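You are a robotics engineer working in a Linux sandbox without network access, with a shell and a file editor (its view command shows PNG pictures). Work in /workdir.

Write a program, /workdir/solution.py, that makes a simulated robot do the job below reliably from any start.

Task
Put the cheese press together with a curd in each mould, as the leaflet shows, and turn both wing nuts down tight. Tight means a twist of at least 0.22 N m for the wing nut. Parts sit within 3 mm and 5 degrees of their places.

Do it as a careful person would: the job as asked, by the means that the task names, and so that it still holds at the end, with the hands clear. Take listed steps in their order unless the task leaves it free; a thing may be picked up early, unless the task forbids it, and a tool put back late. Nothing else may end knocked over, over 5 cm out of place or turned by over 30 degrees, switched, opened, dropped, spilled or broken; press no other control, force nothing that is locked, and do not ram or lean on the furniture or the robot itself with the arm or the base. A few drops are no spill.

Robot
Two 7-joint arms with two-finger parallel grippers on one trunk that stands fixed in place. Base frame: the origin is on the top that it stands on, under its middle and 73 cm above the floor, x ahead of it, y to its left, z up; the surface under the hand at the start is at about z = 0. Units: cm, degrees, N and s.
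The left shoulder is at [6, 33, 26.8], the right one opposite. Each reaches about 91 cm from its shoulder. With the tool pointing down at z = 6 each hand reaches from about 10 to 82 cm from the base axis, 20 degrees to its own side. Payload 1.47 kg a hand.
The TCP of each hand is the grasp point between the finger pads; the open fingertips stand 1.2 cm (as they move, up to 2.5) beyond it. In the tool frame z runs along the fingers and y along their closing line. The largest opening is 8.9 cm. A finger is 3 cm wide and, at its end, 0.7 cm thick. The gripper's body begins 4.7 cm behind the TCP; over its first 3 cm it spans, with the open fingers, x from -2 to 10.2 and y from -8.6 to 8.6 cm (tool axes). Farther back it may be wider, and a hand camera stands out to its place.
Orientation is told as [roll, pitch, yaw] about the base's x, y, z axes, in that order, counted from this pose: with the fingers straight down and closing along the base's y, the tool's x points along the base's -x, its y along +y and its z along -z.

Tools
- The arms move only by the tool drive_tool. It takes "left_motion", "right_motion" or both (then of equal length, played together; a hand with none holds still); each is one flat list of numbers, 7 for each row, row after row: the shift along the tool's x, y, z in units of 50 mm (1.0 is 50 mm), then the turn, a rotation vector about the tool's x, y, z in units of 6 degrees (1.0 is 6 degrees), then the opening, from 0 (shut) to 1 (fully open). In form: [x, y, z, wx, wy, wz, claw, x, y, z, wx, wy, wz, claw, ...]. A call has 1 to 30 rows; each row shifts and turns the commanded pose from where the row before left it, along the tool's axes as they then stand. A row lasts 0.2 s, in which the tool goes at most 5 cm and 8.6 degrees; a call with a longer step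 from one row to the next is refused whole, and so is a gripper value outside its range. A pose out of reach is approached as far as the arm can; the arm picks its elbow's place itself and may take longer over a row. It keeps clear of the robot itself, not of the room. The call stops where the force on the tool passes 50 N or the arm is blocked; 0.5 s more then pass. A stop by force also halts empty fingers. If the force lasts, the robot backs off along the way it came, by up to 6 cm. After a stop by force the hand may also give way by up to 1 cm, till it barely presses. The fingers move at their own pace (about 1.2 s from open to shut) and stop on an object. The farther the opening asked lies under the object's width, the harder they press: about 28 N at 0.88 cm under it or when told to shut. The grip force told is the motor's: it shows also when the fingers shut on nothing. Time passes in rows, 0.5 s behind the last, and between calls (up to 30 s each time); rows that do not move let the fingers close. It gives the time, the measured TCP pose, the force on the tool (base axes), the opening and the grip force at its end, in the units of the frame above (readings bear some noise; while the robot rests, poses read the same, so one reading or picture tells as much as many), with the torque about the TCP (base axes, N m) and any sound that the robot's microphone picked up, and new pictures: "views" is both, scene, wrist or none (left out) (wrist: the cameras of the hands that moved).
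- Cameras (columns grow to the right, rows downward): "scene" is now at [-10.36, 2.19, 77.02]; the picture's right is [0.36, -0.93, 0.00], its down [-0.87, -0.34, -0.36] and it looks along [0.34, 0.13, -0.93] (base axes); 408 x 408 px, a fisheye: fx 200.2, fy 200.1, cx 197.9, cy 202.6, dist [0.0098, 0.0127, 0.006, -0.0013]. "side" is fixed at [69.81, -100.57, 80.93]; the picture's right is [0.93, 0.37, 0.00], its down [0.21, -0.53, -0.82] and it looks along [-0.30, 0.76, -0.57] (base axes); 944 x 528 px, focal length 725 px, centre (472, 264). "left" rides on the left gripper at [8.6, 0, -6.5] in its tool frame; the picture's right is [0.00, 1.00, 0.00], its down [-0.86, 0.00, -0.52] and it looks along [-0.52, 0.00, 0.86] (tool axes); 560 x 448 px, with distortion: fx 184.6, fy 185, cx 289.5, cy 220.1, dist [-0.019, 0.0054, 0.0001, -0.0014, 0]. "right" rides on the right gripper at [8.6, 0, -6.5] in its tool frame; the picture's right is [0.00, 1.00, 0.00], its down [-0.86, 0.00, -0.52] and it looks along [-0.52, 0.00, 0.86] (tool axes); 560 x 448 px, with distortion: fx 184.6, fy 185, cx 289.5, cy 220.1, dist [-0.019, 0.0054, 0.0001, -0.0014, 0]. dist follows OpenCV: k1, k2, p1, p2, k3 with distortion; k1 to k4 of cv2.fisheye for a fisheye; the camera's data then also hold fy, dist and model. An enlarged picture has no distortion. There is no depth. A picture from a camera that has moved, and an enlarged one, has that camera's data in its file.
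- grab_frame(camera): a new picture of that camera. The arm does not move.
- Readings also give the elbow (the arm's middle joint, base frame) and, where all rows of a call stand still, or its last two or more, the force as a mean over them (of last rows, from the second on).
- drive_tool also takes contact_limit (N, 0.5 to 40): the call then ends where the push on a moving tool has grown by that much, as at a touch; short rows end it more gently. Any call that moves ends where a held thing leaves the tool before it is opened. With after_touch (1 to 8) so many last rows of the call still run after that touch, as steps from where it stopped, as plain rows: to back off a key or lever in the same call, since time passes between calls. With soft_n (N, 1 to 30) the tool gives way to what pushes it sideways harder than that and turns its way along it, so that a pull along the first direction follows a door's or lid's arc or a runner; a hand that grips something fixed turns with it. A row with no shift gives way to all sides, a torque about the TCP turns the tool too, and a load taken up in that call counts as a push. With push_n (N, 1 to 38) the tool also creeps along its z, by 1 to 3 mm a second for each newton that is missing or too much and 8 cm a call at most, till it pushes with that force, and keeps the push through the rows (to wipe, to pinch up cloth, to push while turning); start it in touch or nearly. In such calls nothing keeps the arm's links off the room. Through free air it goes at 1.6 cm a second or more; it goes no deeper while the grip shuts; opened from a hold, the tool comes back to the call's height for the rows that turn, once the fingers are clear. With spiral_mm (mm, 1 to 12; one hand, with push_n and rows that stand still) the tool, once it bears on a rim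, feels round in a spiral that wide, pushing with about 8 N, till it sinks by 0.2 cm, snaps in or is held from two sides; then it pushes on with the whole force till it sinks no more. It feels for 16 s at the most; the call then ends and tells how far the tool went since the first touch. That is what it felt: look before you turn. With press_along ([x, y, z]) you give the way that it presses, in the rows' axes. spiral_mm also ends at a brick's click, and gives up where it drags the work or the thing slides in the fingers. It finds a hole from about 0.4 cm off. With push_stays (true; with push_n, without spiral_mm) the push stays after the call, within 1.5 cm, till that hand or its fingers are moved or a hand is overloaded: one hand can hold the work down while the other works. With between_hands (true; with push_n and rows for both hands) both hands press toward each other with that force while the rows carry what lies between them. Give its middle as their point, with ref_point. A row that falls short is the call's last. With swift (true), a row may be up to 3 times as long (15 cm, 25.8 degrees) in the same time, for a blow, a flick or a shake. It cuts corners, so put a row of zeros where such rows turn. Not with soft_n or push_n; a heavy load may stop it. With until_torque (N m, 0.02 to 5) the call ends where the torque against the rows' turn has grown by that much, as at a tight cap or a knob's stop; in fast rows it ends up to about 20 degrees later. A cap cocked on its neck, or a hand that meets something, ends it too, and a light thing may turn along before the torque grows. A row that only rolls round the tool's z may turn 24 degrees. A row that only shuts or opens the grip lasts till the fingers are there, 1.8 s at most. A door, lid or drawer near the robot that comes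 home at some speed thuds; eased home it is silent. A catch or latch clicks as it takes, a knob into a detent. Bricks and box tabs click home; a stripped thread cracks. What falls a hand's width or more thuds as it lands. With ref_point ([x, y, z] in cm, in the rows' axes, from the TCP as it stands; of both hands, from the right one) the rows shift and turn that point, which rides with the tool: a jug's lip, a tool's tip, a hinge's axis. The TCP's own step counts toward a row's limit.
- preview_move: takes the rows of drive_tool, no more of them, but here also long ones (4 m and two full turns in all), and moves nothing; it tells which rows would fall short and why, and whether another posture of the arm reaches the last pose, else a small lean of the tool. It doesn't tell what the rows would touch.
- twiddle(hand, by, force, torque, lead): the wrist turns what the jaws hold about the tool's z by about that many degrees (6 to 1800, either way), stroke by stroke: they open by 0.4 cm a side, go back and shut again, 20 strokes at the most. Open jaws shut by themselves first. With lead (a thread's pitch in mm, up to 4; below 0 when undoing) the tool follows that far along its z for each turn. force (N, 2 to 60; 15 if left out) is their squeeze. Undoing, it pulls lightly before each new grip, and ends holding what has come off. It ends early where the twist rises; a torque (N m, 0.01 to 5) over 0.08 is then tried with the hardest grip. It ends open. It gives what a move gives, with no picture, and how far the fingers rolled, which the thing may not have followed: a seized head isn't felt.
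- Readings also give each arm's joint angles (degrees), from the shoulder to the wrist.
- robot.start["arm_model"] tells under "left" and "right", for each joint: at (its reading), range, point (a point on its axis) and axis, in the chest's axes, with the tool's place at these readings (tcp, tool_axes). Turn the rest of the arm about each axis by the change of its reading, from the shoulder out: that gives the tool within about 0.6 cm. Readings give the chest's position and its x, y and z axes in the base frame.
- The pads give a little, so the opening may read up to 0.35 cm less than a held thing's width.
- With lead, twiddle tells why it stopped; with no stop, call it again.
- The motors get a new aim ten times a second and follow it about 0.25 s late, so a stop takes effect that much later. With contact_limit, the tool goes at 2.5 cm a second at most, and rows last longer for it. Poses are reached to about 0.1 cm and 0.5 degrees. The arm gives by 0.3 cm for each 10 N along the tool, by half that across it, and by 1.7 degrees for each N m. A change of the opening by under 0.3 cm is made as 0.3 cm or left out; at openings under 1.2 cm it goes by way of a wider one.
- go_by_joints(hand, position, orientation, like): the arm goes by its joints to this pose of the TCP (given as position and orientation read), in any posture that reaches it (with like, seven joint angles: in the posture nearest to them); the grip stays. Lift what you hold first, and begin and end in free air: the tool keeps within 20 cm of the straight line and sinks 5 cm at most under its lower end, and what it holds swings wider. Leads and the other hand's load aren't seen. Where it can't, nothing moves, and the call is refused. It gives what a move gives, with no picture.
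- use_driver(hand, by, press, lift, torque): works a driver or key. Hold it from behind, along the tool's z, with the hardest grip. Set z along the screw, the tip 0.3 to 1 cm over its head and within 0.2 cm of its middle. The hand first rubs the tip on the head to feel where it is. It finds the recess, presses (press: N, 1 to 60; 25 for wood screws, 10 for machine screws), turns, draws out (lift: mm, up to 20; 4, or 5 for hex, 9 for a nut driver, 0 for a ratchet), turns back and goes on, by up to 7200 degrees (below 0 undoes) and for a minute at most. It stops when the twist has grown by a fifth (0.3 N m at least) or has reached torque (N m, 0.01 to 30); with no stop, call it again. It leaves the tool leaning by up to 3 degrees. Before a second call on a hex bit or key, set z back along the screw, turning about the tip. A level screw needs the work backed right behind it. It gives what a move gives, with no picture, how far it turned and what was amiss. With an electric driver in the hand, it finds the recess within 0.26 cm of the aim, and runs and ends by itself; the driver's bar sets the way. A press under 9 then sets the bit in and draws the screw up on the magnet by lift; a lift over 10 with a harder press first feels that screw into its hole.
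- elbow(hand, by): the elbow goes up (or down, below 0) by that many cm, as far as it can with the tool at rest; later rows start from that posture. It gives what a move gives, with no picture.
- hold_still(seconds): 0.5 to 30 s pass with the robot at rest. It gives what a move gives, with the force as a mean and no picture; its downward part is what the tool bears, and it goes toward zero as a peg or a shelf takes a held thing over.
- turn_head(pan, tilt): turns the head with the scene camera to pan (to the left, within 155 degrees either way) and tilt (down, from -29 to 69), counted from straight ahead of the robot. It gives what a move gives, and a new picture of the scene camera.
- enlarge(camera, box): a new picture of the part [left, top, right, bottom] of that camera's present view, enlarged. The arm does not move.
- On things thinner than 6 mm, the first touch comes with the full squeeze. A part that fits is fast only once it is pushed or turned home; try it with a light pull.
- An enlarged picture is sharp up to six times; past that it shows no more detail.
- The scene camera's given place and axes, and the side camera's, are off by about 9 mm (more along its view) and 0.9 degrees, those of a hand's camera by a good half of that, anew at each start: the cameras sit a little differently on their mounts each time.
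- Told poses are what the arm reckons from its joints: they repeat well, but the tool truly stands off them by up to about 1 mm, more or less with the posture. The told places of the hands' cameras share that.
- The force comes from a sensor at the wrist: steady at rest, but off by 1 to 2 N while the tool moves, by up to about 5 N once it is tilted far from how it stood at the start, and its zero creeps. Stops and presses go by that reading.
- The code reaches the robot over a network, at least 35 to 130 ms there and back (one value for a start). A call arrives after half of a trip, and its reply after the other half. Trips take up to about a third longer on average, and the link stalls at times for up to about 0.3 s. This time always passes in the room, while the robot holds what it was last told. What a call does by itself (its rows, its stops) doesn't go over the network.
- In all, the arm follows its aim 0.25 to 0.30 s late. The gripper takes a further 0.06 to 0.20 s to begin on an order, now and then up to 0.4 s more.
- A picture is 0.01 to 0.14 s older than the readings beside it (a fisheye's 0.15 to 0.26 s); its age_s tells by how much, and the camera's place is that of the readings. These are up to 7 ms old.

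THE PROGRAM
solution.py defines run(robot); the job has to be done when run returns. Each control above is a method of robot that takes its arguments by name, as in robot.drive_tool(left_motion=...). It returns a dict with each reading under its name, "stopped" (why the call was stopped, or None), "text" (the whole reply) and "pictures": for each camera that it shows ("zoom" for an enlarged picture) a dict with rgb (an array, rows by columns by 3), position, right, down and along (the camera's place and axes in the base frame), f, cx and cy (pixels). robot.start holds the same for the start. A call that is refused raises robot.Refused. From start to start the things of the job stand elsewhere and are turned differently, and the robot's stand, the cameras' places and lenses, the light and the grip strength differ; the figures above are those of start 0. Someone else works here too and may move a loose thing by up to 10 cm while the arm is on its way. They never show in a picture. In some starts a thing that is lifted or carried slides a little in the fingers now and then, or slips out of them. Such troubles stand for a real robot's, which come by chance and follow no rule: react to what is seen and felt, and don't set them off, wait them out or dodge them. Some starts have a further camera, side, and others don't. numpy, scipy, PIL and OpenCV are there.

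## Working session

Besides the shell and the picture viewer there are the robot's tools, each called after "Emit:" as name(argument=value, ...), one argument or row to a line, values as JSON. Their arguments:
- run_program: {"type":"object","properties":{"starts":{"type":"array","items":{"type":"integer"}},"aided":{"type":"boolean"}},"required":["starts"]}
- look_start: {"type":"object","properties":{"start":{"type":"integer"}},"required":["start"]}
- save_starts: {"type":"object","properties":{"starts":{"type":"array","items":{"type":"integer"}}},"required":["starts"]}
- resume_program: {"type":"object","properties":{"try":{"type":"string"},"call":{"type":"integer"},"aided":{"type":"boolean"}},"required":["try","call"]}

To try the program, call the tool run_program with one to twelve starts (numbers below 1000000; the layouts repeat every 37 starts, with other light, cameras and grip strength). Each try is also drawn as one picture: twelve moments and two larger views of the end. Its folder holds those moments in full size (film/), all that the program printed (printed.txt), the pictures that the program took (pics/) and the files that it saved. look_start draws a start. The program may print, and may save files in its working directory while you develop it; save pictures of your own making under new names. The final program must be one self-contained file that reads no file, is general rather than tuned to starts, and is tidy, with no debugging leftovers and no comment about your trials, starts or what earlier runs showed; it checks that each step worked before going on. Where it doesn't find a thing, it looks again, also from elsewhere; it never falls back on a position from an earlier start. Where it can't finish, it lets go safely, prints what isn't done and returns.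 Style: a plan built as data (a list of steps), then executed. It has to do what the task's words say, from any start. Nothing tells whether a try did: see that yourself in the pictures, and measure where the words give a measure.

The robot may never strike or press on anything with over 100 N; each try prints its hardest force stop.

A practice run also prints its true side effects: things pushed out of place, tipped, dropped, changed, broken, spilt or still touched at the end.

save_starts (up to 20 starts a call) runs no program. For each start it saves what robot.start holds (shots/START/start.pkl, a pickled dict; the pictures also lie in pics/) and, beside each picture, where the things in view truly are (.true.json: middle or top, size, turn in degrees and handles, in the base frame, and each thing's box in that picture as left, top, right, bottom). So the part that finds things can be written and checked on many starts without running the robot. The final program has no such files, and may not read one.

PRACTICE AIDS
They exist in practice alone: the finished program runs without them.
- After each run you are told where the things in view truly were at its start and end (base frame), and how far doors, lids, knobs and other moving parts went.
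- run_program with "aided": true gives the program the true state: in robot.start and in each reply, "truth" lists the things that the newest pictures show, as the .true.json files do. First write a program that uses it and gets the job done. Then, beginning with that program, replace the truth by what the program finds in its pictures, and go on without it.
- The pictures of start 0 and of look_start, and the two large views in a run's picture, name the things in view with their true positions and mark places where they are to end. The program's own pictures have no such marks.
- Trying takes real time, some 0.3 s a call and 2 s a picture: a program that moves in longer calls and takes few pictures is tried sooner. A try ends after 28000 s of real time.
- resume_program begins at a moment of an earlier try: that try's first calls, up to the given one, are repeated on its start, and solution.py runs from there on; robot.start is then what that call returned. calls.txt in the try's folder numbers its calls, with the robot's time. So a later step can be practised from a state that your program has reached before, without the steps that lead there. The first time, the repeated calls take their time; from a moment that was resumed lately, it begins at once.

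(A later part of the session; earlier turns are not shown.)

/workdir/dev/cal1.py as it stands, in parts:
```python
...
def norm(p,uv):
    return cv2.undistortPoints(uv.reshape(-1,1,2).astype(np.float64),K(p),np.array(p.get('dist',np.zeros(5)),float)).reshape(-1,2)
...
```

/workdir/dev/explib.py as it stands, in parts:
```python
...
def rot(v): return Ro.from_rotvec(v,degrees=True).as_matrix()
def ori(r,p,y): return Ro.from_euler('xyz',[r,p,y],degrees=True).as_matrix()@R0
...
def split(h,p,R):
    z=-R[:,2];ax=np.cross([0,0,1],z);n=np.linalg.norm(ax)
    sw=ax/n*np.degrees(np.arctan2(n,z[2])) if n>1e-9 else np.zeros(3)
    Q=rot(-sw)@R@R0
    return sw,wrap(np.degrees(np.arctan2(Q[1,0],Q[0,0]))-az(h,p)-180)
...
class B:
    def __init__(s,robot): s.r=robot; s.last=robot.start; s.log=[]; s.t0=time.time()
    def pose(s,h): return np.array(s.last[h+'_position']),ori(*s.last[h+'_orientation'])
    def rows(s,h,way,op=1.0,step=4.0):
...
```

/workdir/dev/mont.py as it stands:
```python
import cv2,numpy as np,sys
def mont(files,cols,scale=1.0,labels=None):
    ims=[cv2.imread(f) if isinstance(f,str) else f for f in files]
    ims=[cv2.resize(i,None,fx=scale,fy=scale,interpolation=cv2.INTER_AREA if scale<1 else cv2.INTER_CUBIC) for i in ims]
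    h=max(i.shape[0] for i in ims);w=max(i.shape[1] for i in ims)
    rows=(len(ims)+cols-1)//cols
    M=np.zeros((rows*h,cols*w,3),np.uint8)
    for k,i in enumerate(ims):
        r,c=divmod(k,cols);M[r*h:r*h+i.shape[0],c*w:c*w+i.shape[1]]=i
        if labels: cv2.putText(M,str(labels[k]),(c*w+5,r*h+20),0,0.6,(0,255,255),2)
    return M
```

View /workdir/tmp/a.png

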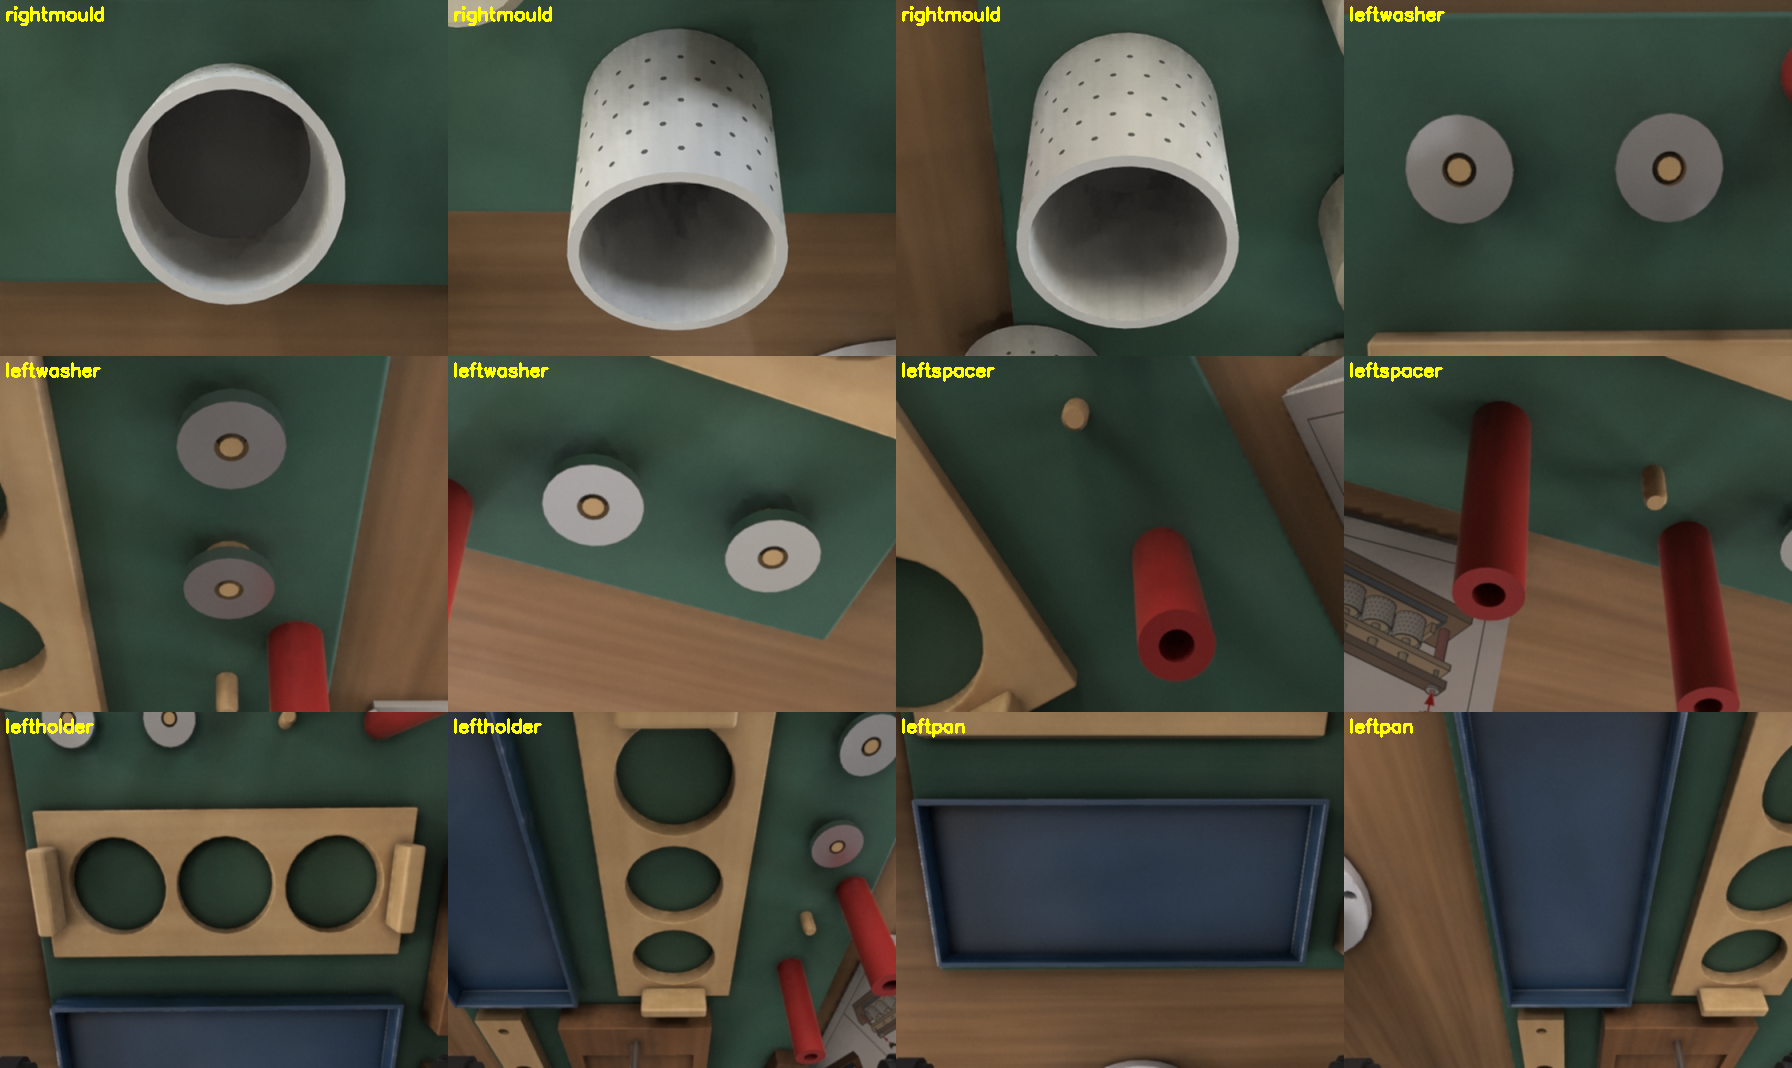

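View /workdir/tmp/b.png

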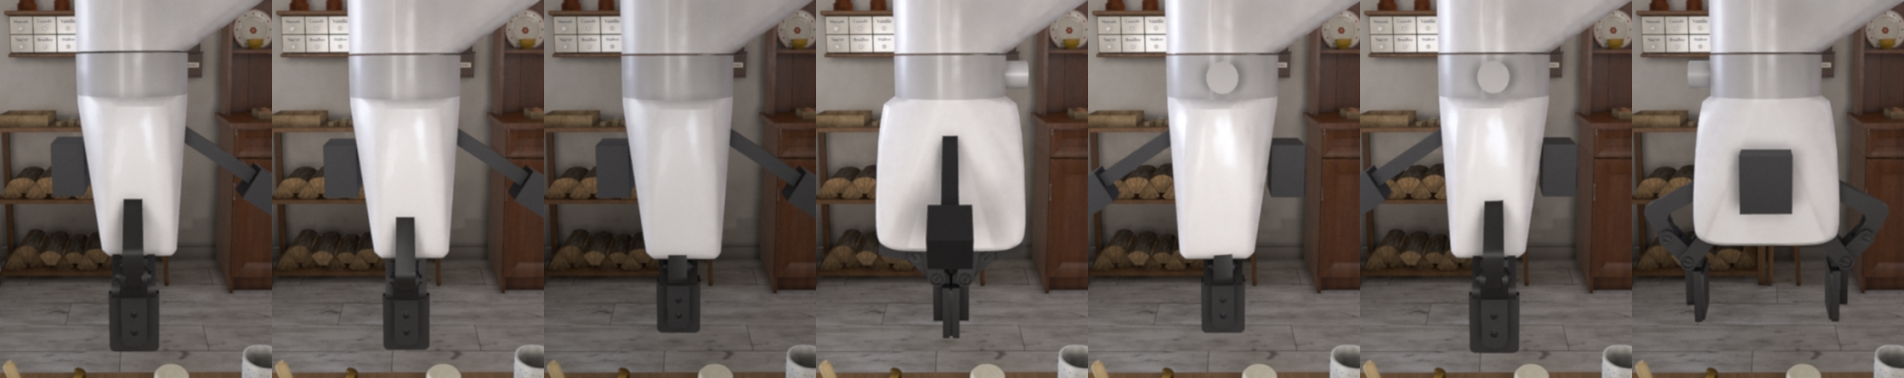

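```bash
cd /workdir; cat > dev/devcam.py <<'E'
import pickle,numpy as np,cv2
from explib import *
from mont import mont
CAL0={'right':np.array([-0.243,0.26,0.222,0.24,0.129,-0.265]),'left':np.array([-0.265,0.21,0.51,0.01,0.11,0.3])}
class Cam:
    def __init__(s,p,x=np.zeros(6)):
        A=np.array([p['right'],p['down'],p['along']]).T;u,_,v=np.linalg.svd(A);A=u@v
        s.R=A@rot(x[3:]);s.C=p['position']+A@x[:3];s.f=p['f'];s.c=np.array([p['cx'],p['cy']])-.5;s.rgb=p['rgb']
    def proj(s,P):
        v=(P-s.C)@s.R;return v[...,:2]/v[...,2:]*s.f+s.c
def ortho(cam,o,ex,ey,rx,ry,res,grid=1):
    X,Y=np.meshgrid(np.arange(rx[0],rx[1],res),np.arange(ry[0],ry[1],res))
    uv=cam.proj(np.array(o)+X[...,None]*np.array(ex)+Y[...,None]*np.array(ey)).astype(np.float32)
    im=cv2.remap(cam.rgb[...,::-1].copy(),uv[...,0],uv[...,1],cv2.INTER_CUBIC)
    im=(255*(im/255.)**.7).astype(np.uint8);ov=im.copy()
    for x in np.arange(np.ceil(rx[0]/grid)*grid,rx[1],grid):
        u=int(round((x-rx[0])/res));cv2.line(ov,(u,0),(u,9999),(0,255,255) if round(x/grid)%5==0 else (255,255,0),1);cv2.putText(im,'%g'%x,(u+1,10),0,.35,(0,0,255))
    for y in np.arange(np.ceil(ry[0]/grid)*grid,ry[1],grid):
        u=int(round((y-ry[0])/res));cv2.line(ov,(0,u),(9999,u),(0,255,255) if round(y/grid)%5==0 else (255,255,0),1);cv2.putText(im,'%g'%y,(0,u-1),0,.35,(0,0,255))
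    return cv2.addWeighted(im,.78,ov,.22,0)
E
python3 - <<'E'
import sys,pickle;sys.path.insert(0,'dev')
from devcam import *
L=pickle.load(open('runs/007_start0/log.pkl','rb'))
S=[l for l in L if l['tag']=='grip'];ims=[]
for k,ax,rx in ((2,0,(-8,13)),(3,1,(-8,8)),(6,1,(-10,10))):
    l=S[k];st=l['state'];p=np.array(st['right_position']);R=ori(*st['right_orientation'])
    ims.append(ortho(Cam(l['pic'],CAL0['left']),p,R[:,ax],R[:,2],rx,(-21,4),0.033))
cv2.imwrite('tmp/a.png',np.hstack(ims))
E
```

```text
(no output)
```

View /workdir/tmp/a.png

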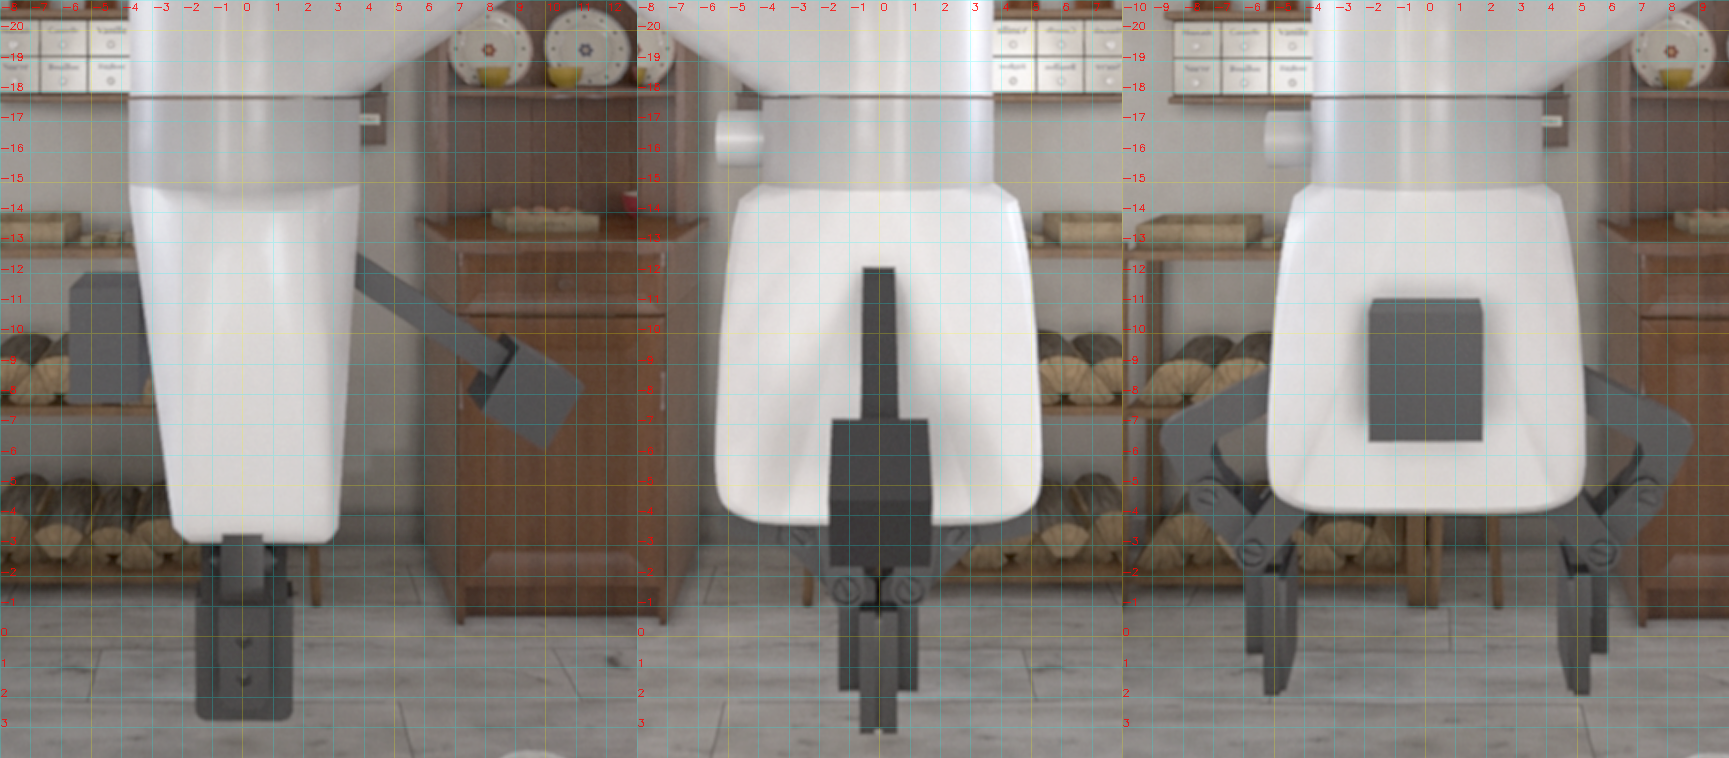

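```bash
mkdir -p /workdir/src; cd /workdir; cat > src/a_geometry.py <<'E'
"""Puts the cheese press together as its leaflet shows and turns both wing nuts down tight.

Units are cm, degrees and N. A pose is a 4 x 4 matrix in the robot's base frame.
"""
import functools
import itertools
from dataclasses import dataclass

import cv2
import numpy as np
from scipy import ndimage
from scipy.optimize import least_squares
from scipy.spatial import ConvexHull
from scipy.spatial.transform import Rotation

# ---------------------------------------------------------------- geometry

X, Y, Z = np.eye(3)


def turn(vector):
    """Rotation matrix (or matrices) of a rotation vector in degrees."""
    return Rotation.from_rotvec(vector, degrees=True).as_matrix()


def turn_vector(matrix):
    return Rotation.from_matrix(matrix).as_rotvec(degrees=True)


def pose(place=(0, 0, 0), axes=np.eye(3)):
    result = np.eye(4)
    result[:3, :3], result[:3, 3] = axes, place
    return result


def spin(vector):
    return pose(axes=turn(vector))


def inverse(frame):
    return pose(-frame[:3, :3].T @ frame[:3, 3], frame[:3, :3].T)


def carry(frame, points):
    return np.asarray(points) @ frame[:3, :3].T + frame[:3, 3]


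def unit(vectors):
    return vectors / np.maximum(np.linalg.norm(vectors, axis=-1, keepdims=True), 1e-12)


def wrap(angle):
    return (angle + 180) % 360 - 180


def heading(vector):
    return np.degrees(np.arctan2(vector[1], vector[0]))


def swing(start, end):
    """Rotation vector of the shortest turn that takes one direction to another."""
    axis = np.cross(start, end)
    return unit(axis) * np.degrees(np.arctan2(np.linalg.norm(axis), np.dot(start, end)))


def lean(frame):
    """Angle between a frame's z and the vertical."""
    return np.degrees(np.arccos(np.clip(frame[2, 2], -1, 1)))


class Convex:
    """The convex hull of some corners, less some convex holes."""

    def __init__(self, corners, holes=()):
        self.corners, self.holes = np.asarray(corners, float), holes
        planes = np.unique(ConvexHull(self.corners).equations.round(6), axis=0)
        self.normals, self.offsets = planes[:, :3].T, planes[:, 3]

    def distance(self, points):
        gap = (points @ self.normals + self.offsets).max(-1)
        for hole in self.holes:
            gap = np.maximum(gap, -hole.distance(points))
        return gap

    def span(self, points, rays, grow):
        """How far along each ray it enters and leaves the hull."""
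        height = points @ self.normals + self.offsets - grow
        slope = rays @ self.normals
        slope[np.abs(slope) < 1e-9] = 1e-9
        crossing = -height / slope
        return (np.maximum(np.where(slope < 0, crossing, -1e9).max(1), 0),
                np.minimum(np.where(slope > 0, crossing, 1e9).min(1), 1))

    def hides(self, points, eye, grow):
        rays = eye - points
        enter, leave = self.span(points, rays, grow)
        hidden = leave > enter
        for hole in self.holes:
            hole_enter, hole_leave = hole.span(points, rays, -grow)
            hidden &= (hole_enter > enter) | (hole_leave < leave)
        return hidden


def box(xs, ys, zs, holes=()):
    return Convex(list(itertools.product(xs, ys, zs)), holes)


def circle(radius, z, x=0.0, count=24):
    angle = np.arange(count + 1) * 2 * np.pi / count
    return np.c_[x + radius * np.cos(angle), radius * np.sin(angle), np.full(count + 1, z)]


def drum(radius, low, high, x=0.0, holes=()):
    return Convex(np.r_[circle(radius, low, x), circle(radius, high, x)], holes)


def rectangle(half_x, half_y, z, x=0.0):
    return np.array([[x + a * half_x, b * half_y, z] for a, b in ((1, 1), (-1, 1), (-1, -1), (1, -1), (1, 1))])


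class Shape:
    """A rigid thing: its solids, and the edges that show in a picture.

    paths are polylines, rings are (radius, z, x) and walls are upright cylinders (radius, low, high, x).
    """

    def __init__(self, solids, paths=(), rings=(), walls=(), step=0.5):
        self.solids = solids
        points, tangents, radii = [np.zeros((0, 3))], [np.zeros((0, 3))], []

        def add_line(start, end, radius):
            count = max(1, round(np.linalg.norm(end - start) / step))
            points.append(start + np.outer((np.arange(count) + 0.5) / count, end - start))
            tangents.append(np.tile(unit(end - start), (count, 1)))
            radii.extend([radius] * count)

        for path in paths:
            for start, end in zip(path, path[1:]):
                add_line(start, end, 0)
        for radius, z, x in rings:
            ring = circle(radius, z, x, max(16, round(2 * np.pi * radius / step)))[:-1]
            points.append(ring)
            tangents.append(unit(np.cross(Z, ring - x * X)))
            radii.extend([0] * len(ring))
        for radius, low, high, x in walls:
            for side in (-1, 1):
                add_line(np.array([x, 0, low]), np.array([x, 0, high]), side * radius)
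        self.points, self.tangents, self.radii = np.vstack(points), np.vstack(tangents), np.array(radii)
        self.corners = np.vstack([solid.corners for solid in solids])
        self.middle = (self.corners.min(0) + self.corners.max(0)) / 2
        self.reach = np.linalg.norm(self.corners - self.middle, axis=1).max()

    def outline(self, eye):
        """The edge points, with those of the walls put on their silhouettes as seen from eye."""
        toward = (eye - self.points) * [1, 1, 0]
        share = np.clip(self.radii / np.maximum(np.linalg.norm(toward, axis=1), 1e-6), -1, 1)[:, None]
        toward = unit(toward)
        return self.points + self.radii[:, None] * (share * toward + np.sqrt(1 - share ** 2) * np.cross(Z, toward))

    def distance(self, points):
        return np.min([solid.distance(points) for solid in self.solids], axis=0)

    def hides(self, points, eye, grow):
        return np.any([solid.hides(points, eye, grow) for solid in self.solids], axis=0)

    def layer(self, inner, outer, count):
        """Points that lie between two distances from the surface."""
        low, high = self.corners.min(0) - outer, self.corners.max(0) + outer
        points = np.random.default_rng(0).uniform(low, high, (60000, 3))
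        gap = self.distance(points)
        return points[(gap > inner) & (gap < outer)][:count]

    @functools.cached_property
    def skin(self):
        return np.r_[self.layer(-0.15, 0.0, int(12 * self.reach ** 2) + 200), self.points[self.radii == 0]]
E
cat > dev/dims.py <<'E'
# parametric shapes for measuring
def s_base(L=17,W=6.5,H=2.4,l=11.95,w=5.2,d=0.6,rx=14.5,rr=0.4,top=16.5,ch=0.15,rt=0.27,th=12.5):
    return Shape([box((-L,L),(-W,W),(0,H),[box((-l,l),(-w,w),(H-d,H+1))])]+[drum(rr,H,top-ch,x) for x in(-rx,rx)],
      [rectangle(L,W,H),rectangle(L,W,0),rectangle(l,w,H),rectangle(l,w,H-d)],
      [(r,z,x) for x in(-rx,rx) for r,z in((rt,top),(rr,top-ch),(rr,th))],[(rr,H+4,top-ch,x) for x in(-rx,rx)])
def s_pan(L=11.75,W=5,H=2,t=0.3,f=0.3):
    return Shape([box((-L,L),(-W,W),(0,H),[box((t-L,L-t),(t-W,W-t),(f,H+1))])],[rectangle(L,W,H),rectangle(L,W,0),rectangle(L-t,W-t,H),rectangle(L-t,W-t,f)])
def s_holder(L=11.25,W=4.5,H=1,r=3.05,s=6.6,tx=10.65,tl=0.5,tw=2.2,T=3.4):
    return Shape([box((-L,L),(-W,W),(0,H),[drum(r,-1,H+1,x) for x in(-s,0,s)])]+[box((x-tl,x+tl),(-tw,tw),(H,T)) for x in(-tx,tx)],
      [rectangle(L,W,H),rectangle(L,W,0)]+[rectangle(tl,tw,T,x) for x in(-tx,tx)],[(r,z,x) for x in(-s,0,s) for z in(0,H)])
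def s_mould(R=2.9,r=2.6,H=6.5,f=0.3):
    return Shape([drum(R,0,H,0,[drum(r,f,H+1)])],[],[(R,0,0),(R,H,0),(r,H,0),(r,f,0)],[(R,0,H,0)],0.4)
def s_curd(R=2.35,H=4.2,c=0.3,r=2.05,c0=.3):
    return Shape([drum(R,c0,H-c)],[],[(R,c0,0),(R,H-c,0),(r,H,0)],[(R,c0,H-c,0)],0.4)
def s_plunger(R=2.45,h=1.2,r=0.7,H=7.2,c=0.3,rt=0.45):
    return Shape([drum(R,0,h),drum(r,h,H-c)],[],[(R,0,0),(R,h,0),(r,H-c,0),(rt,H,0)],[(R,0,h,0),(r,h+1,H-c,0)],0.4)
def s_spacer(R=1,r=0.47,H=8):
    return Shape([drum(R,0,H,0,[drum(r,-1,H+1)])],[],[(R,0,0),(R,H,0),(r,H,0)],[(R,0,H,0)],0.4)
def s_washer(R=1.4,r=0.45,H=.5):
    return Shape([drum(R,0,H,0,[drum(r,-1,H+1)])],[],[(R,0,0),(R,H,0),(r,H,0)],[],0.25)
def s_guide(L=16,W=2,H=1.4,r=0.47,rx=14.5,R=.85,s=6.6):
    hs=[(r,-rx),(r,rx),(R,-s),(R,0),(R,s)]
    return Shape([box((-L,L),(-W,W),(0,H),[drum(a,-1,H+1,x) for a,x in hs])],[rectangle(L,W,H),rectangle(L,W,0)],[(a,H,x) for a,x in hs])
def s_dark(L=16,W=1.6,H=1.8,r=0.47,rx=14.5):
    hs=[(r,-rx),(r,rx)]
    return Shape([box((-L,L),(-W,W),(0,H),[drum(a,-1,H+1,x) for a,x in hs])],[rectangle(L,W,H),rectangle(L,W,0)],[(a,H,x) for a,x in hs])
E
cat > src/c_fit.py <<'E'


# ---------------------------------------------------------------- pictures

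class View:
    """An undistorted picture, its camera, and the things known to stand in the way."""

    def __init__(self, picture, correction):
        left, _, right = np.linalg.svd(np.array([picture[k] for k in ("right", "down", "along")]).T)
        self.told = pose(picture["position"], left @ right)
        self.rgb = picture["rgb"]
        self.focal, self.centre = picture["f"], np.array([picture["cx"], picture["cy"]]) - 0.5
        self.tone = cv2.GaussianBlur(np.sqrt(self.rgb.astype(np.float32) + 8), (0, 0), 0.7)
        self.hand = []
        self.correct(correction)

    def correct(self, correction):
        self.frame = self.told @ correction
        self.eye = self.frame[:3, 3]

    def project(self, points):
        local = (points - self.eye) @ self.frame[:3, :3]
        depth = np.maximum(local[..., 2], 1e-3)
        return local[..., :2] / depth[..., None] * self.focal + self.centre, depth

    def inside(self, pixels, margin=2):
        return ((pixels >= margin) & (pixels <= np.array(self.rgb.shape[1::-1]) - 1 - margin)).all(-1)

    def open_to(self, points, obstacles):
        """Which points are in the picture and hidden by none of the (shape, pose, growth) obstacles."""
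        free = self.inside(self.project(points)[0])
        for shape, frame, grow in [*self.hand, *obstacles]:
            to_middle = carry(frame, shape.middle) - self.eye
            rays = unit(points - self.eye)
            near = free & (np.linalg.norm(np.cross(rays, to_middle), axis=1) < shape.reach + 0.5)
            if near.any():
                back = inverse(frame)
                free[near] = ~shape.hides(carry(back, points[near]), carry(back, self.eye), grow)
        return free

    def edges_across(self, pixels, normals, reach):
        """The three strongest edges within reach pixels of each point: offsets and strengths."""
        step = max(0.7, reach / 14)
        offsets = np.arange(-np.ceil(reach / step) - 2, np.ceil(reach / step) + 3) * step
        line = pixels[:, None] + offsets[:, None] * normals[:, None]
        along = (normals[:, ::-1] * [1, -1])[:, None] * max(1.2, step)
        profile = sum(cv2.remap(self.tone, (line + k * along).astype(np.float32), None, cv2.INTER_LINEAR,
                                borderMode=cv2.BORDER_REPLICATE) for k in (-1, 0, 1)) / 3
        slope = np.linalg.norm(profile[:, 2:] - profile[:, :-2], axis=2)
        before, peak, after = slope[:, :-2], slope[:, 1:-1], slope[:, 2:]
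        strength = np.where((peak > before) & (peak >= after), peak, 0)
        place = offsets[2:-2] + step * (after - before) / np.maximum(2 * (2 * peak - before - after), 1e-6)
        best = np.argsort(-strength, axis=1)[:, :3]
        return np.take_along_axis(place, best, 1), np.take_along_axis(strength, best, 1)


def match_edges(shape, frame, views, obstacles, reach):
    """For each visible edge point: it, the direction across its edge, the size of a pixel there, and
    the distances to the picture's edges nearby with their strengths."""
    found = []
    for view in views:
        points = carry(frame, shape.outline(carry(inverse(frame), view.eye)))
        seen = view.open_to(points, [(shape, frame, -0.03), *obstacles])
        if seen.sum() < 4:
            continue
        points, tangents = points[seen], shape.tangents[seen] @ frame[:3, :3].T
        pixels, depth = view.project(points)
        normals = unit(view.project(points + 0.01 * tangents)[0] - pixels)[:, ::-1] * [1, -1]
        size = depth / view.focal
        across = np.c_[normals, -((pixels - view.centre) * normals).sum(1) / view.focal] @ view.frame[:3, :3].T
        offsets, strengths = view.edges_across(pixels, normals, max(2.5, reach / np.median(size)))
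        found.append((points, across, size, offsets * size[:, None], strengths))
    return [np.concatenate(column) for column in zip(*found)]


@dataclass
class Fit:
    pose: np.ndarray
    support: float
    count: int


def fit_edges(shape, frame, views, obstacles=(), play=(2, 2, 2, 20, 20, 20), axes=np.eye(3), reach=0.6):
    """Moves a shape until its edges lie on those of the pictures.

    play is how far it is expected to shift (cm) and turn (degrees) along and about axes.
    support is the share of its visible edges that were found.
    """
    start, basis = frame, np.kron(np.eye(2), axes)
    stiffness = basis @ np.diag(1 / np.r_[play[:3], np.radians(play[3:])] ** 2) @ basis.T
    support, count = 0.0, 0
    for width in [w for w in (2, 1.2, 0.8, 0.6, 0.4, 0.3) if w <= reach] + [0.2, 0.12]:
        matches = match_edges(shape, frame, views, obstacles, width)
        if not matches:
            return Fit(start, 0.0, 0)
        points, across, size, offsets, strengths = matches
        middle = carry(frame, shape.middle)
        slopes = np.c_[across, np.cross(points - middle, across)]
        gone = np.r_[middle - carry(start, shape.middle), np.radians(turn_vector(frame[:3, :3] @ start[:3, :3].T))]
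        trust = strengths ** 2 / (strengths ** 2 + 0.35 ** 2)
        step = np.zeros(6)
        for spread in np.linspace(0.6, 0.3, 6) * width:
            misses = offsets - (slopes @ step)[:, None]
            weights = trust * np.sqrt(strengths) * np.exp(-0.5 * (misses / np.hypot(spread, 0.5 * size)[:, None]) ** 2)
            weights = weights / (weights.sum(1, keepdims=True) + 0.3) / (0.06 ** 2 + (1.5 * size[:, None]) ** 2)
            step = np.linalg.solve(slopes.T * weights.sum(1) @ slopes + stiffness,
                                   slopes.T @ (weights * offsets).sum(1) - stiffness @ gone)
        frame = pose(middle + step[:3], turn(np.degrees(step[3:]))) @ pose(-middle) @ frame
        close = np.abs(offsets - (slopes @ step)[:, None]) < np.hypot(0.05, 0.8 * size)[:, None]
        support, count = float((trust * close).max(1).mean()), len(points)
    return Fit(frame, support, count)
E
cat > dev/meas.py <<'E'
import sys,pickle,inspect;sys.path.insert(0,'dev')
from mont import mont
for f in('src/a_geometry.py','src/c_fit.py','dev/dims.py'): exec(open(f).read())
np.set_printoptions(precision=3,suppress=True,linewidth=170)
CAL0={'right':np.array([-0.243,0.26,0.222,0.24,0.129,-0.265]),'left':np.array([-0.265,0.21,0.51,0.01,0.11,0.3])}
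L=[l for l in pickle.load(open('runs/007_start0/log.pkl','rb')) if l['tag']!='q']+[l for l in pickle.load(open('runs/004_start0/log.pkl','rb')) if l['tag'][0]=='z']
for l in L:
    c=CAL0[l['hand']];l['v']=View(l['pic'],pose(c[:3],turn(c[3:])))
def overlay(view,items,crop=None,scale=1):
    im=cv2.resize(view.rgb[...,::-1].copy(),None,fx=scale,fy=scale,interpolation=cv2.INTER_CUBIC)
    for sh,fr in items:
        P=carry(fr,sh.outline(carry(inverse(fr),view.eye)));ok=view.open_to(P,[(sh,fr,-.03)])
        for u in view.project(P[ok])[0]: cv2.circle(im,tuple(np.round(((u+.5)*scale-.5)*16).astype(int)),14,(255,0,255),-1,cv2.LINE_AA,4)
    return im
def measure(fn,fr,views,free,init={},play=(2,2,2,.01,.01,5),reach=.6,widths=(.4,.3,.2,.12,.08)):
    P={k:v.default for k,v in inspect.signature(fn).parameters.items()};P.update(init)
    for w in widths:
        sh=fn(**P);f=fit_edges(sh,fr,views,play=play,reach=reach);fr=f.pose;reach=.2
        J=[];Off=[];St=[];Sz=[]
        shs=[fn(**{**P,k:P[k]+1e-5}) for k in free]
        for v in views:
            m=match_edges(sh,fr,[v],[],w)
            if not m: continue
            e=carry(inverse(fr),v.eye);pts=sh.outline(e);seen=v.open_to(carry(fr,pts),[(sh,fr,-.03)])
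            D=[(((s.outline(e)-pts)[seen]@fr[:3,:3].T)*m[1]).sum(1)/1e-5 if len(s.points)==len(pts) else np.zeros(seen.sum()) for s in shs]
            J.append(np.c_[m[1],np.cross(m[0]-fr[:3,3],m[1]),np.array(D).T]);Off.append(m[3]);St.append(m[4]);Sz.append(m[2])
        J,Off,St,Sz=map(np.concatenate,(J,Off,St,Sz));x=np.zeros(J.shape[1])
        pr=np.diag(1/np.r_[play[:3],np.radians(play[3:]),[.5]*len(free)]**2)
        for sp in np.linspace(.6,.3,8)*w:
            W=St**2/(St**2+.35**2)*np.sqrt(St)*np.exp(-.5*((Off-(J@x)[:,None])/np.hypot(sp,.5*Sz)[:,None])**2)
            W=W/(W.sum(1,keepdims=True)+.3)/(.03**2+(1.5*Sz[:,None])**2)
            x=np.linalg.solve(J.T*W.sum(1)@J+pr,J.T@(W*Off).sum(1))
        fr=pose(fr[:3,3]+x[:3],turn(np.degrees(x[3:6]))@fr[:3,:3])
        for k,d in zip(free,x[6:]): P[k]+=d
    print(fn.__name__,fr[:3,3],turn_vector(fr[:3,:3]),round(f.support,2),{k:round(float(P[k]),3) for k in free})
    return fn(**P),fr
def V(hand,*tags): return [l['v'] for l in L if l['hand']==hand and (l['tag'] in tags or 'z' in tags and l['tag'][0]=='z')]
if __name__=='__main__':
    ims=[]
    y=lambda a:turn(Z*a)
    for fn,fr,h,tags,free in[
     (s_pan,pose((26,34.5,1),y(90)),'left',('pan','z'),'L W H t f'),
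     (s_holder,pose((38.8,34.5,1),y(90)),'left',('holder','z'),'L W H r s tx tl tw T'),
     (s_mould,pose((24.3,-23.2,1)),'right',('mould',),'R r H f'),
     (s_curd,pose((33.2,-35,1)),'right',('curd','wmould'),'R H c r'),
     (s_plunger,pose((41.5,-26.5,1)),'right',('plunger','wnut'),'R h r H c rt'),
     (s_spacer,pose((48,25.5,1)),'left',('spacer','wwasher'),'R r H'),
     (s_washer,pose((48,43,1.8)),'left',('washer',),'R r'),
     (s_guide,pose((23.5,4,1),y(90)),'right',('guide','z'),'L W H r rx R s'),
     (s_dark,pose((48.6,-3.7,1),y(82)),'right',('dark','z'),'L W H r rx')]:
        vs=V(h,*tags);s,f=measure(fn,fr,vs,free.split());ims.append(overlay(V(h,tags[0])[-1],[(s,f)]))
    for h in('right','left'):
        s,f=measure(s_base,pose((35.5,4,1),y(90)),V(h,'rod','wrod','z'),'L W H l w d rx top th'.split(),reach=1.2,widths=(1,.8,.6,.4,.3,.2,.12,.08))
    ims+=[overlay(v,[(s,f)]) for v in (V('left','z10')[0],*V('left','rod'))]
    cv2.imwrite('tmp/a.png',mont(ims,4,.85))
E
python3 dev/meas.py
```

```text
s_pan [26.079 34.41   0.087] [-0.001  0.002 89.998] 0.71 {'L': 11.641, 'W': 4.869, 'H': 2.894, 't': 0.003, 'f': 0.723}
s_holder [38.745 34.559  1.085] [ 0.004 -0.005 89.987] 0.87 {'L': 11.321, 'W': 4.545, 'H': 1.006, 'r': 2.982, 's': 6.722, 'tx': 10.684, 'tl': 0.424, 'tw': 2.5, 'T': 3.293}
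s_mould [ 24.36  -23.171   1.189] [ 0.01  -0.014 -0.059] 0.74 {'R': 2.91, 'r': 2.908, 'H': 6.337, 'f': -0.004}
s_curd [ 33.262 -34.974   1.105] [ 0.001 -0.002  0.002] 0.87 {'R': 2.361, 'H': 4.11, 'c': 0.406, 'r': 2.001}
s_plunger [ 41.577 -26.479   1.218] [-0.003  0.001  0.003] 0.86 {'R': 2.438, 'h': 1.19, 'r': 0.806, 'H': 7.018, 'c': 0.409, 'rt': 0.504}
s_spacer [47.932 25.569  1.028] [ 0.01  -0.     0.003] 0.88 {'R': 1.004, 'r': 0.442, 'H': 7.98}
s_washer [47.938 43.053  1.82 ] [ 0.001 -0.001  0.001] 0.92 {'R': 1.404, 'r': 0.308}
s_guide [23.553  4.048  1.075] [ 0.006  0.007 90.014] 0.94 {'L': 16.028, 'W': 2.023, 'H': 1.358, 'r': 0.459, 'rx': 14.208, 'R': 0.94, 's': 6.704}
s_dark [48.675 -3.646  1.102] [-0.005  0.001 82.127] 0.86 {'L': 16.012, 'W': 1.599, 'H': 1.703, 'r': 0.476, 'rx': 14.215}
s_base [35.571  4.057  1.111] [-0.01   0.005 90.003] 0.88 {'L': 16.519, 'W': 6.517, 'H': 2.454, 'l': 11.908, 'w': 5.169, 'd': 0.015, 'rx': 14.232, 'top': 17.292, 'th': 14.26}
s_base [35.426  4.029  1.241] [ 0.015  0.016 90.017] 0.84 {'L': 16.539, 'W': 6.543, 'H': 2.271, 'l': 11.882, 'w': 5.179, 'd': 0.002, 'rx': 14.229, 'top': 17.175, 'th': 14.15}
```

View /workdir/tmp/a.png

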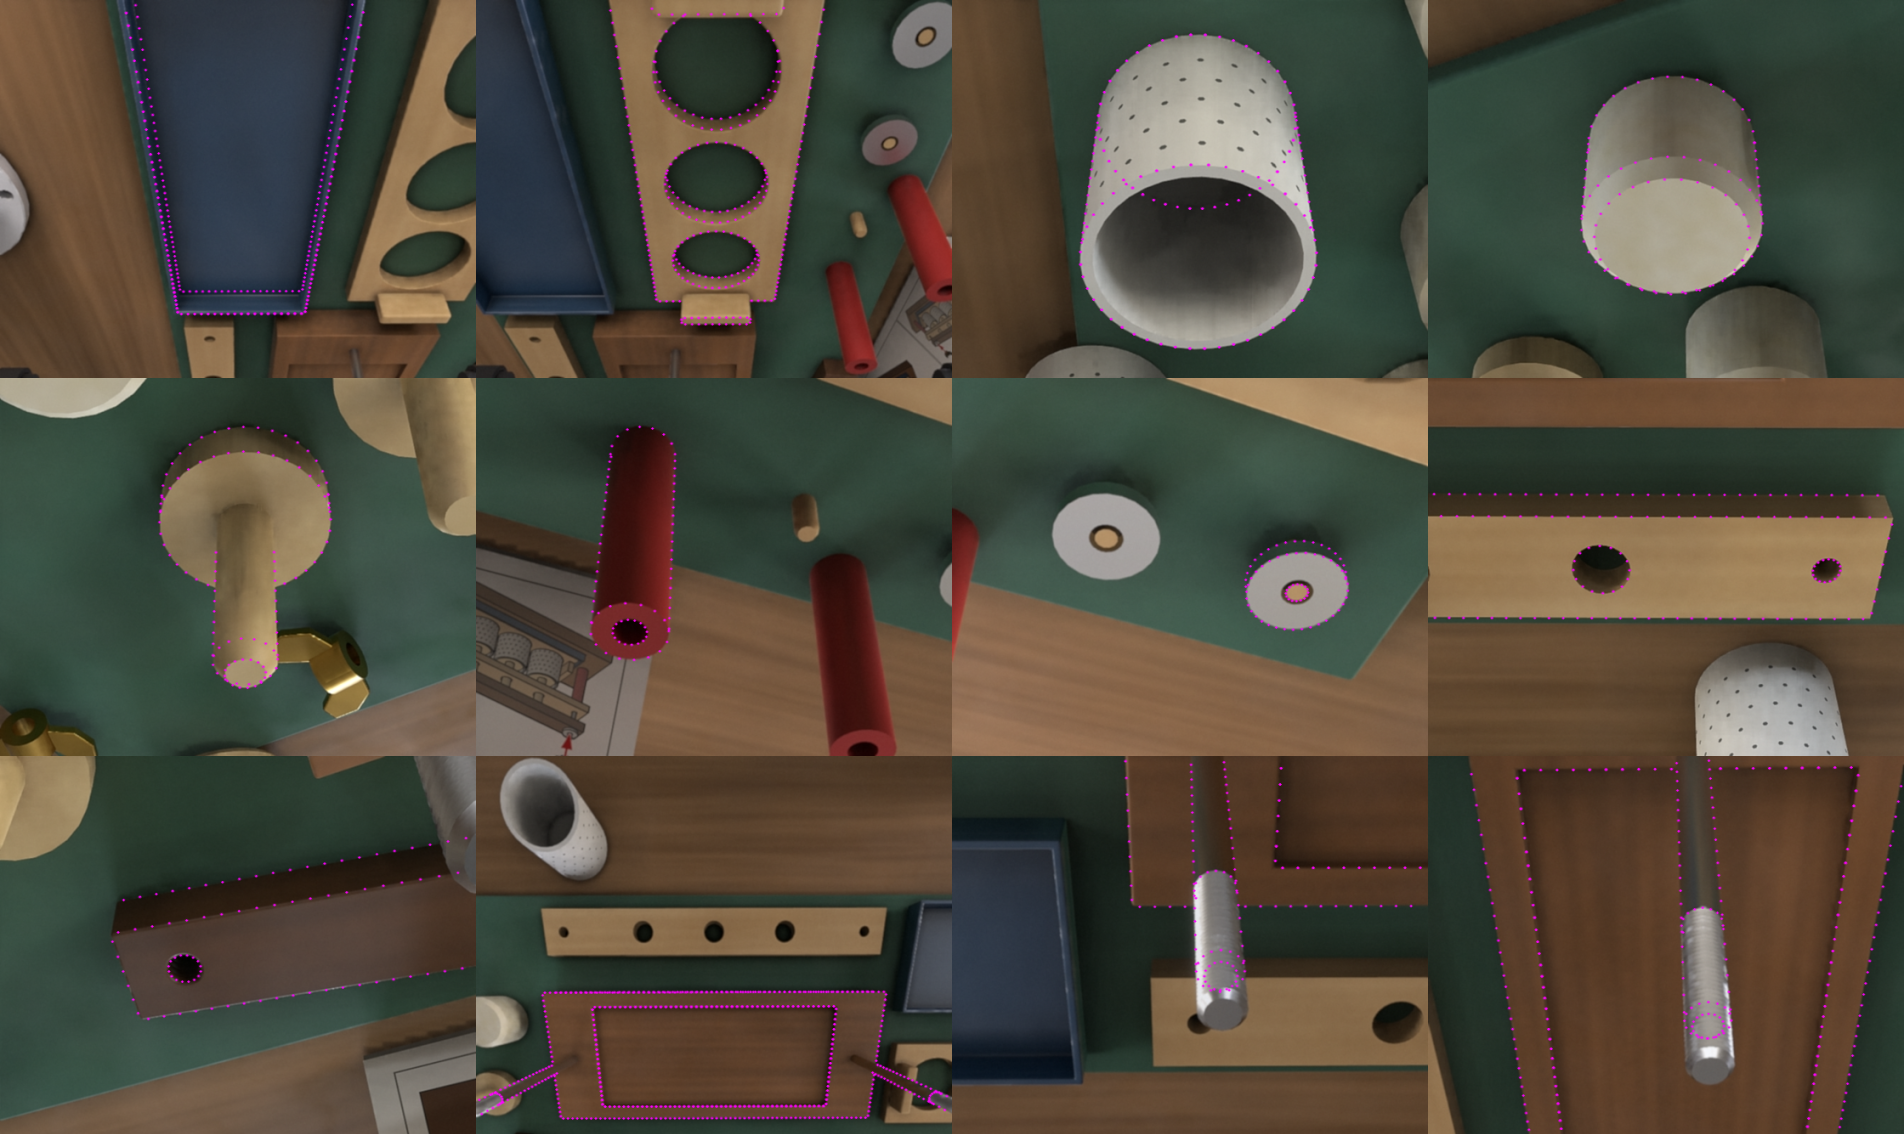

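```bash
cd /workdir; cat >> dev/dims.py <<'E'
def s_nut(R=0.8,r=0.4,H=1.1,t=0.15,x0=0.75,z0=0.2,x1=1.75,z1=0.5,x2=2.3,z2=1.3,x3=2.15,z3=2.05,x4=1.5,z4=2.05,x5=0.75,z5=1.05):
    W=np.array([[x0,z0],[x1,z1],[x2,z2],[x3,z3],[x4,z4],[x5,z5]])
    P=[np.c_[s*W[:,0],np.full(6,y),W[:,1]] for s in(-1,1) for y in(-t,t)]
    return Shape([drum(R,0,H,0,[drum(r,-1,H+1)]),Convex(np.r_[P[0],P[1]]),Convex(np.r_[P[2],P[3]])],P,[(R,0,0),(R,H,0),(r,H,0),(r,0,0)],[(R,0,H,0)],0.2)
E
cat > dev/m2.py <<'E'
exec(open('dev/meas.py').read().split("if __name__")[0])
import devcam
y=lambda a:turn(Z*a);ims=[]
n=(.15,.12,.08,.06)
s,f=measure(s_mould,pose((24.36,-23.17,1.1)),V('right','mould'),'R r H f'.split(),dict(H=6.42),widths=n,reach=.1)
s,f=measure(s_pan,pose((25.93,34.55,1.05),y(90)),V('left','pan','z'),'L W t f'.split(),dict(f=.2),widths=n,reach=.1,play=(1,1,.01,.01,.01,1));ims.append(overlay(V('left','pan')[0],[(s,f)]))
B=dict(L=16.5,W=6.5,H=2.5,l=11.9,w=5.17,rx=14.22,top=18.3,th=14.25,d=.7)
for h,z in(('right',1.08),('left',1.05)):
    s,f=measure(s_base,pose((35.5,4.04,z),y(90)),V(h,'rod','wrod','z'),'L W H l w d rx top th rr rt ch'.split(),B,reach=.1,widths=(.3,.2,.15,.12,.08),play=(1,1,.01,.01,.01,1))
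    ims+=[overlay(v,[(s,f)]) for v in V(h,'rod')[:2]]
v=V('left','wrod')[1];ims.append(overlay(v,[(s,f)]))
# nut: triangulate hand-picked points
vs=V('right','nut')
def tri(obs):
    A=np.zeros((3,3));b=np.zeros(3)
    for v,u in obs:
        d=unit(v.frame[:3,:3]@np.r_[(np.array(u)-v.centre)/v.focal,1]);M=np.eye(3)-np.outer(d,d);A+=M;b+=M@v.eye
    return np.linalg.solve(A,b)
k=1/.85
hub=tri([(vs[0],((1745-1428)*k,172*k)),(vs[1],(253*k,(625-378)*k)),(vs[2],((666-476)*k,(594-378)*k)),(vs[3],((1230-952)*k,(523-378)*k))])
t1=tri([(vs[0],((1796-1428)*k,72*k)),(vs[1],(337*k,(660-378)*k)),(vs[2],((657-476)*k,(670-378)*k))])
t2=tri([(vs[0],((1817-1428)*k,245*k)),(vs[1],(187*k,(679-378)*k)),(vs[2],((576-476)*k,(565-378)*k))])
print(hub,t1,t2)
x=unit(t1-t2);z=(t1+t2)/2-hub;z=unit(z-x*(z@x));R=np.c_[x,np.cross(z,x),z]
s,f=measure(s_nut,pose(hub-.55*z,R),vs,'R H t x1 z1 x2 z2 x3 z3 x4 z4 z0 z5 r'.split(),play=(1,1,1,20,20,20),reach=.3,widths=(.25,.2,.15,.12,.08,.06))
print(f)
ims+=[overlay(v,[(s,f)],scale=2)[a:a+445,b:b+560] for v,(a,b) in zip(vs,((180,480),(400,320),(320,180),(50,420)))]
class C: pass
c=C();c.rgb=vs[0].rgb;c.proj=lambda P:vs[0].project(P)[0]
sg=np.sign(f[2,1]);ims.append(devcam.ortho(c,f[:3,3]+sg*.15*f[:3,1],f[:3,0],f[:3,2],(-2.8,2.8),(-1,3.4),.01,.5))
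cv2.imwrite('tmp/a.png',mont(ims,4,.85))
E
python3 dev/m2.py
```

```text
s_mould [ 24.358 -23.171   1.182] [-0.001  0.001 -0.   ] 0.87 {'R': 2.909, 'r': 2.591, 'H': 6.347, 'f': 0.238}
s_pan [25.919 34.575  0.993] [ 0.01  -0.    90.002] 0.77 {'L': 11.782, 'W': 5.024, 't': 0.323, 'f': 0.27}
s_base [35.571  4.052  1.122] [-0.003 -0.025 90.003] 0.9 {'L': 16.514, 'W': 6.516, 'H': 2.45, 'l': 11.904, 'w': 5.169, 'd': 0.014, 'rx': 14.221, 'top': 18.425, 'th': 14.256, 'rr': 0.399, 'rt': 0.304, 'ch': 0.151}
s_base [35.428  4.029  1.141] [ 0.005  0.024 90.026] 0.86 {'L': 16.525, 'W': 6.543, 'H': 2.372, 'l': 11.881, 'w': 5.179, 'd': 0.001, 'rx': 14.226, 'top': 18.417, 'th': 14.265, 'rr': 0.406, 'rt': 0.301, 'ch': 0.164}
[ 48.318 -26.673   1.991] [ 50.747 -27.891   2.01 ] [ 46.494 -28.561   2.061]
s_nut [ 48.251 -26.086   1.973] [87.909  7.166  7.051] 0.89 {'R': 0.858, 'H': 1.228, 't': 0.0, 'x1': 1.813, 'z1': 0.523, 'x2': 2.3, 'z2': 1.318, 'x3': 2.196, 'z3': 2.203, 'x4': 1.51, 'z4': 2.28, 'z0': 0.239, 'z5': 1.282, 'r': 0.41}
[[  0.987  -0.001   0.158  48.251]
 [  0.158   0.033  -0.987 -26.086]
 [ -0.004   0.999   0.033   1.973]
 [  0.      0.      0.      1.   ]]
```

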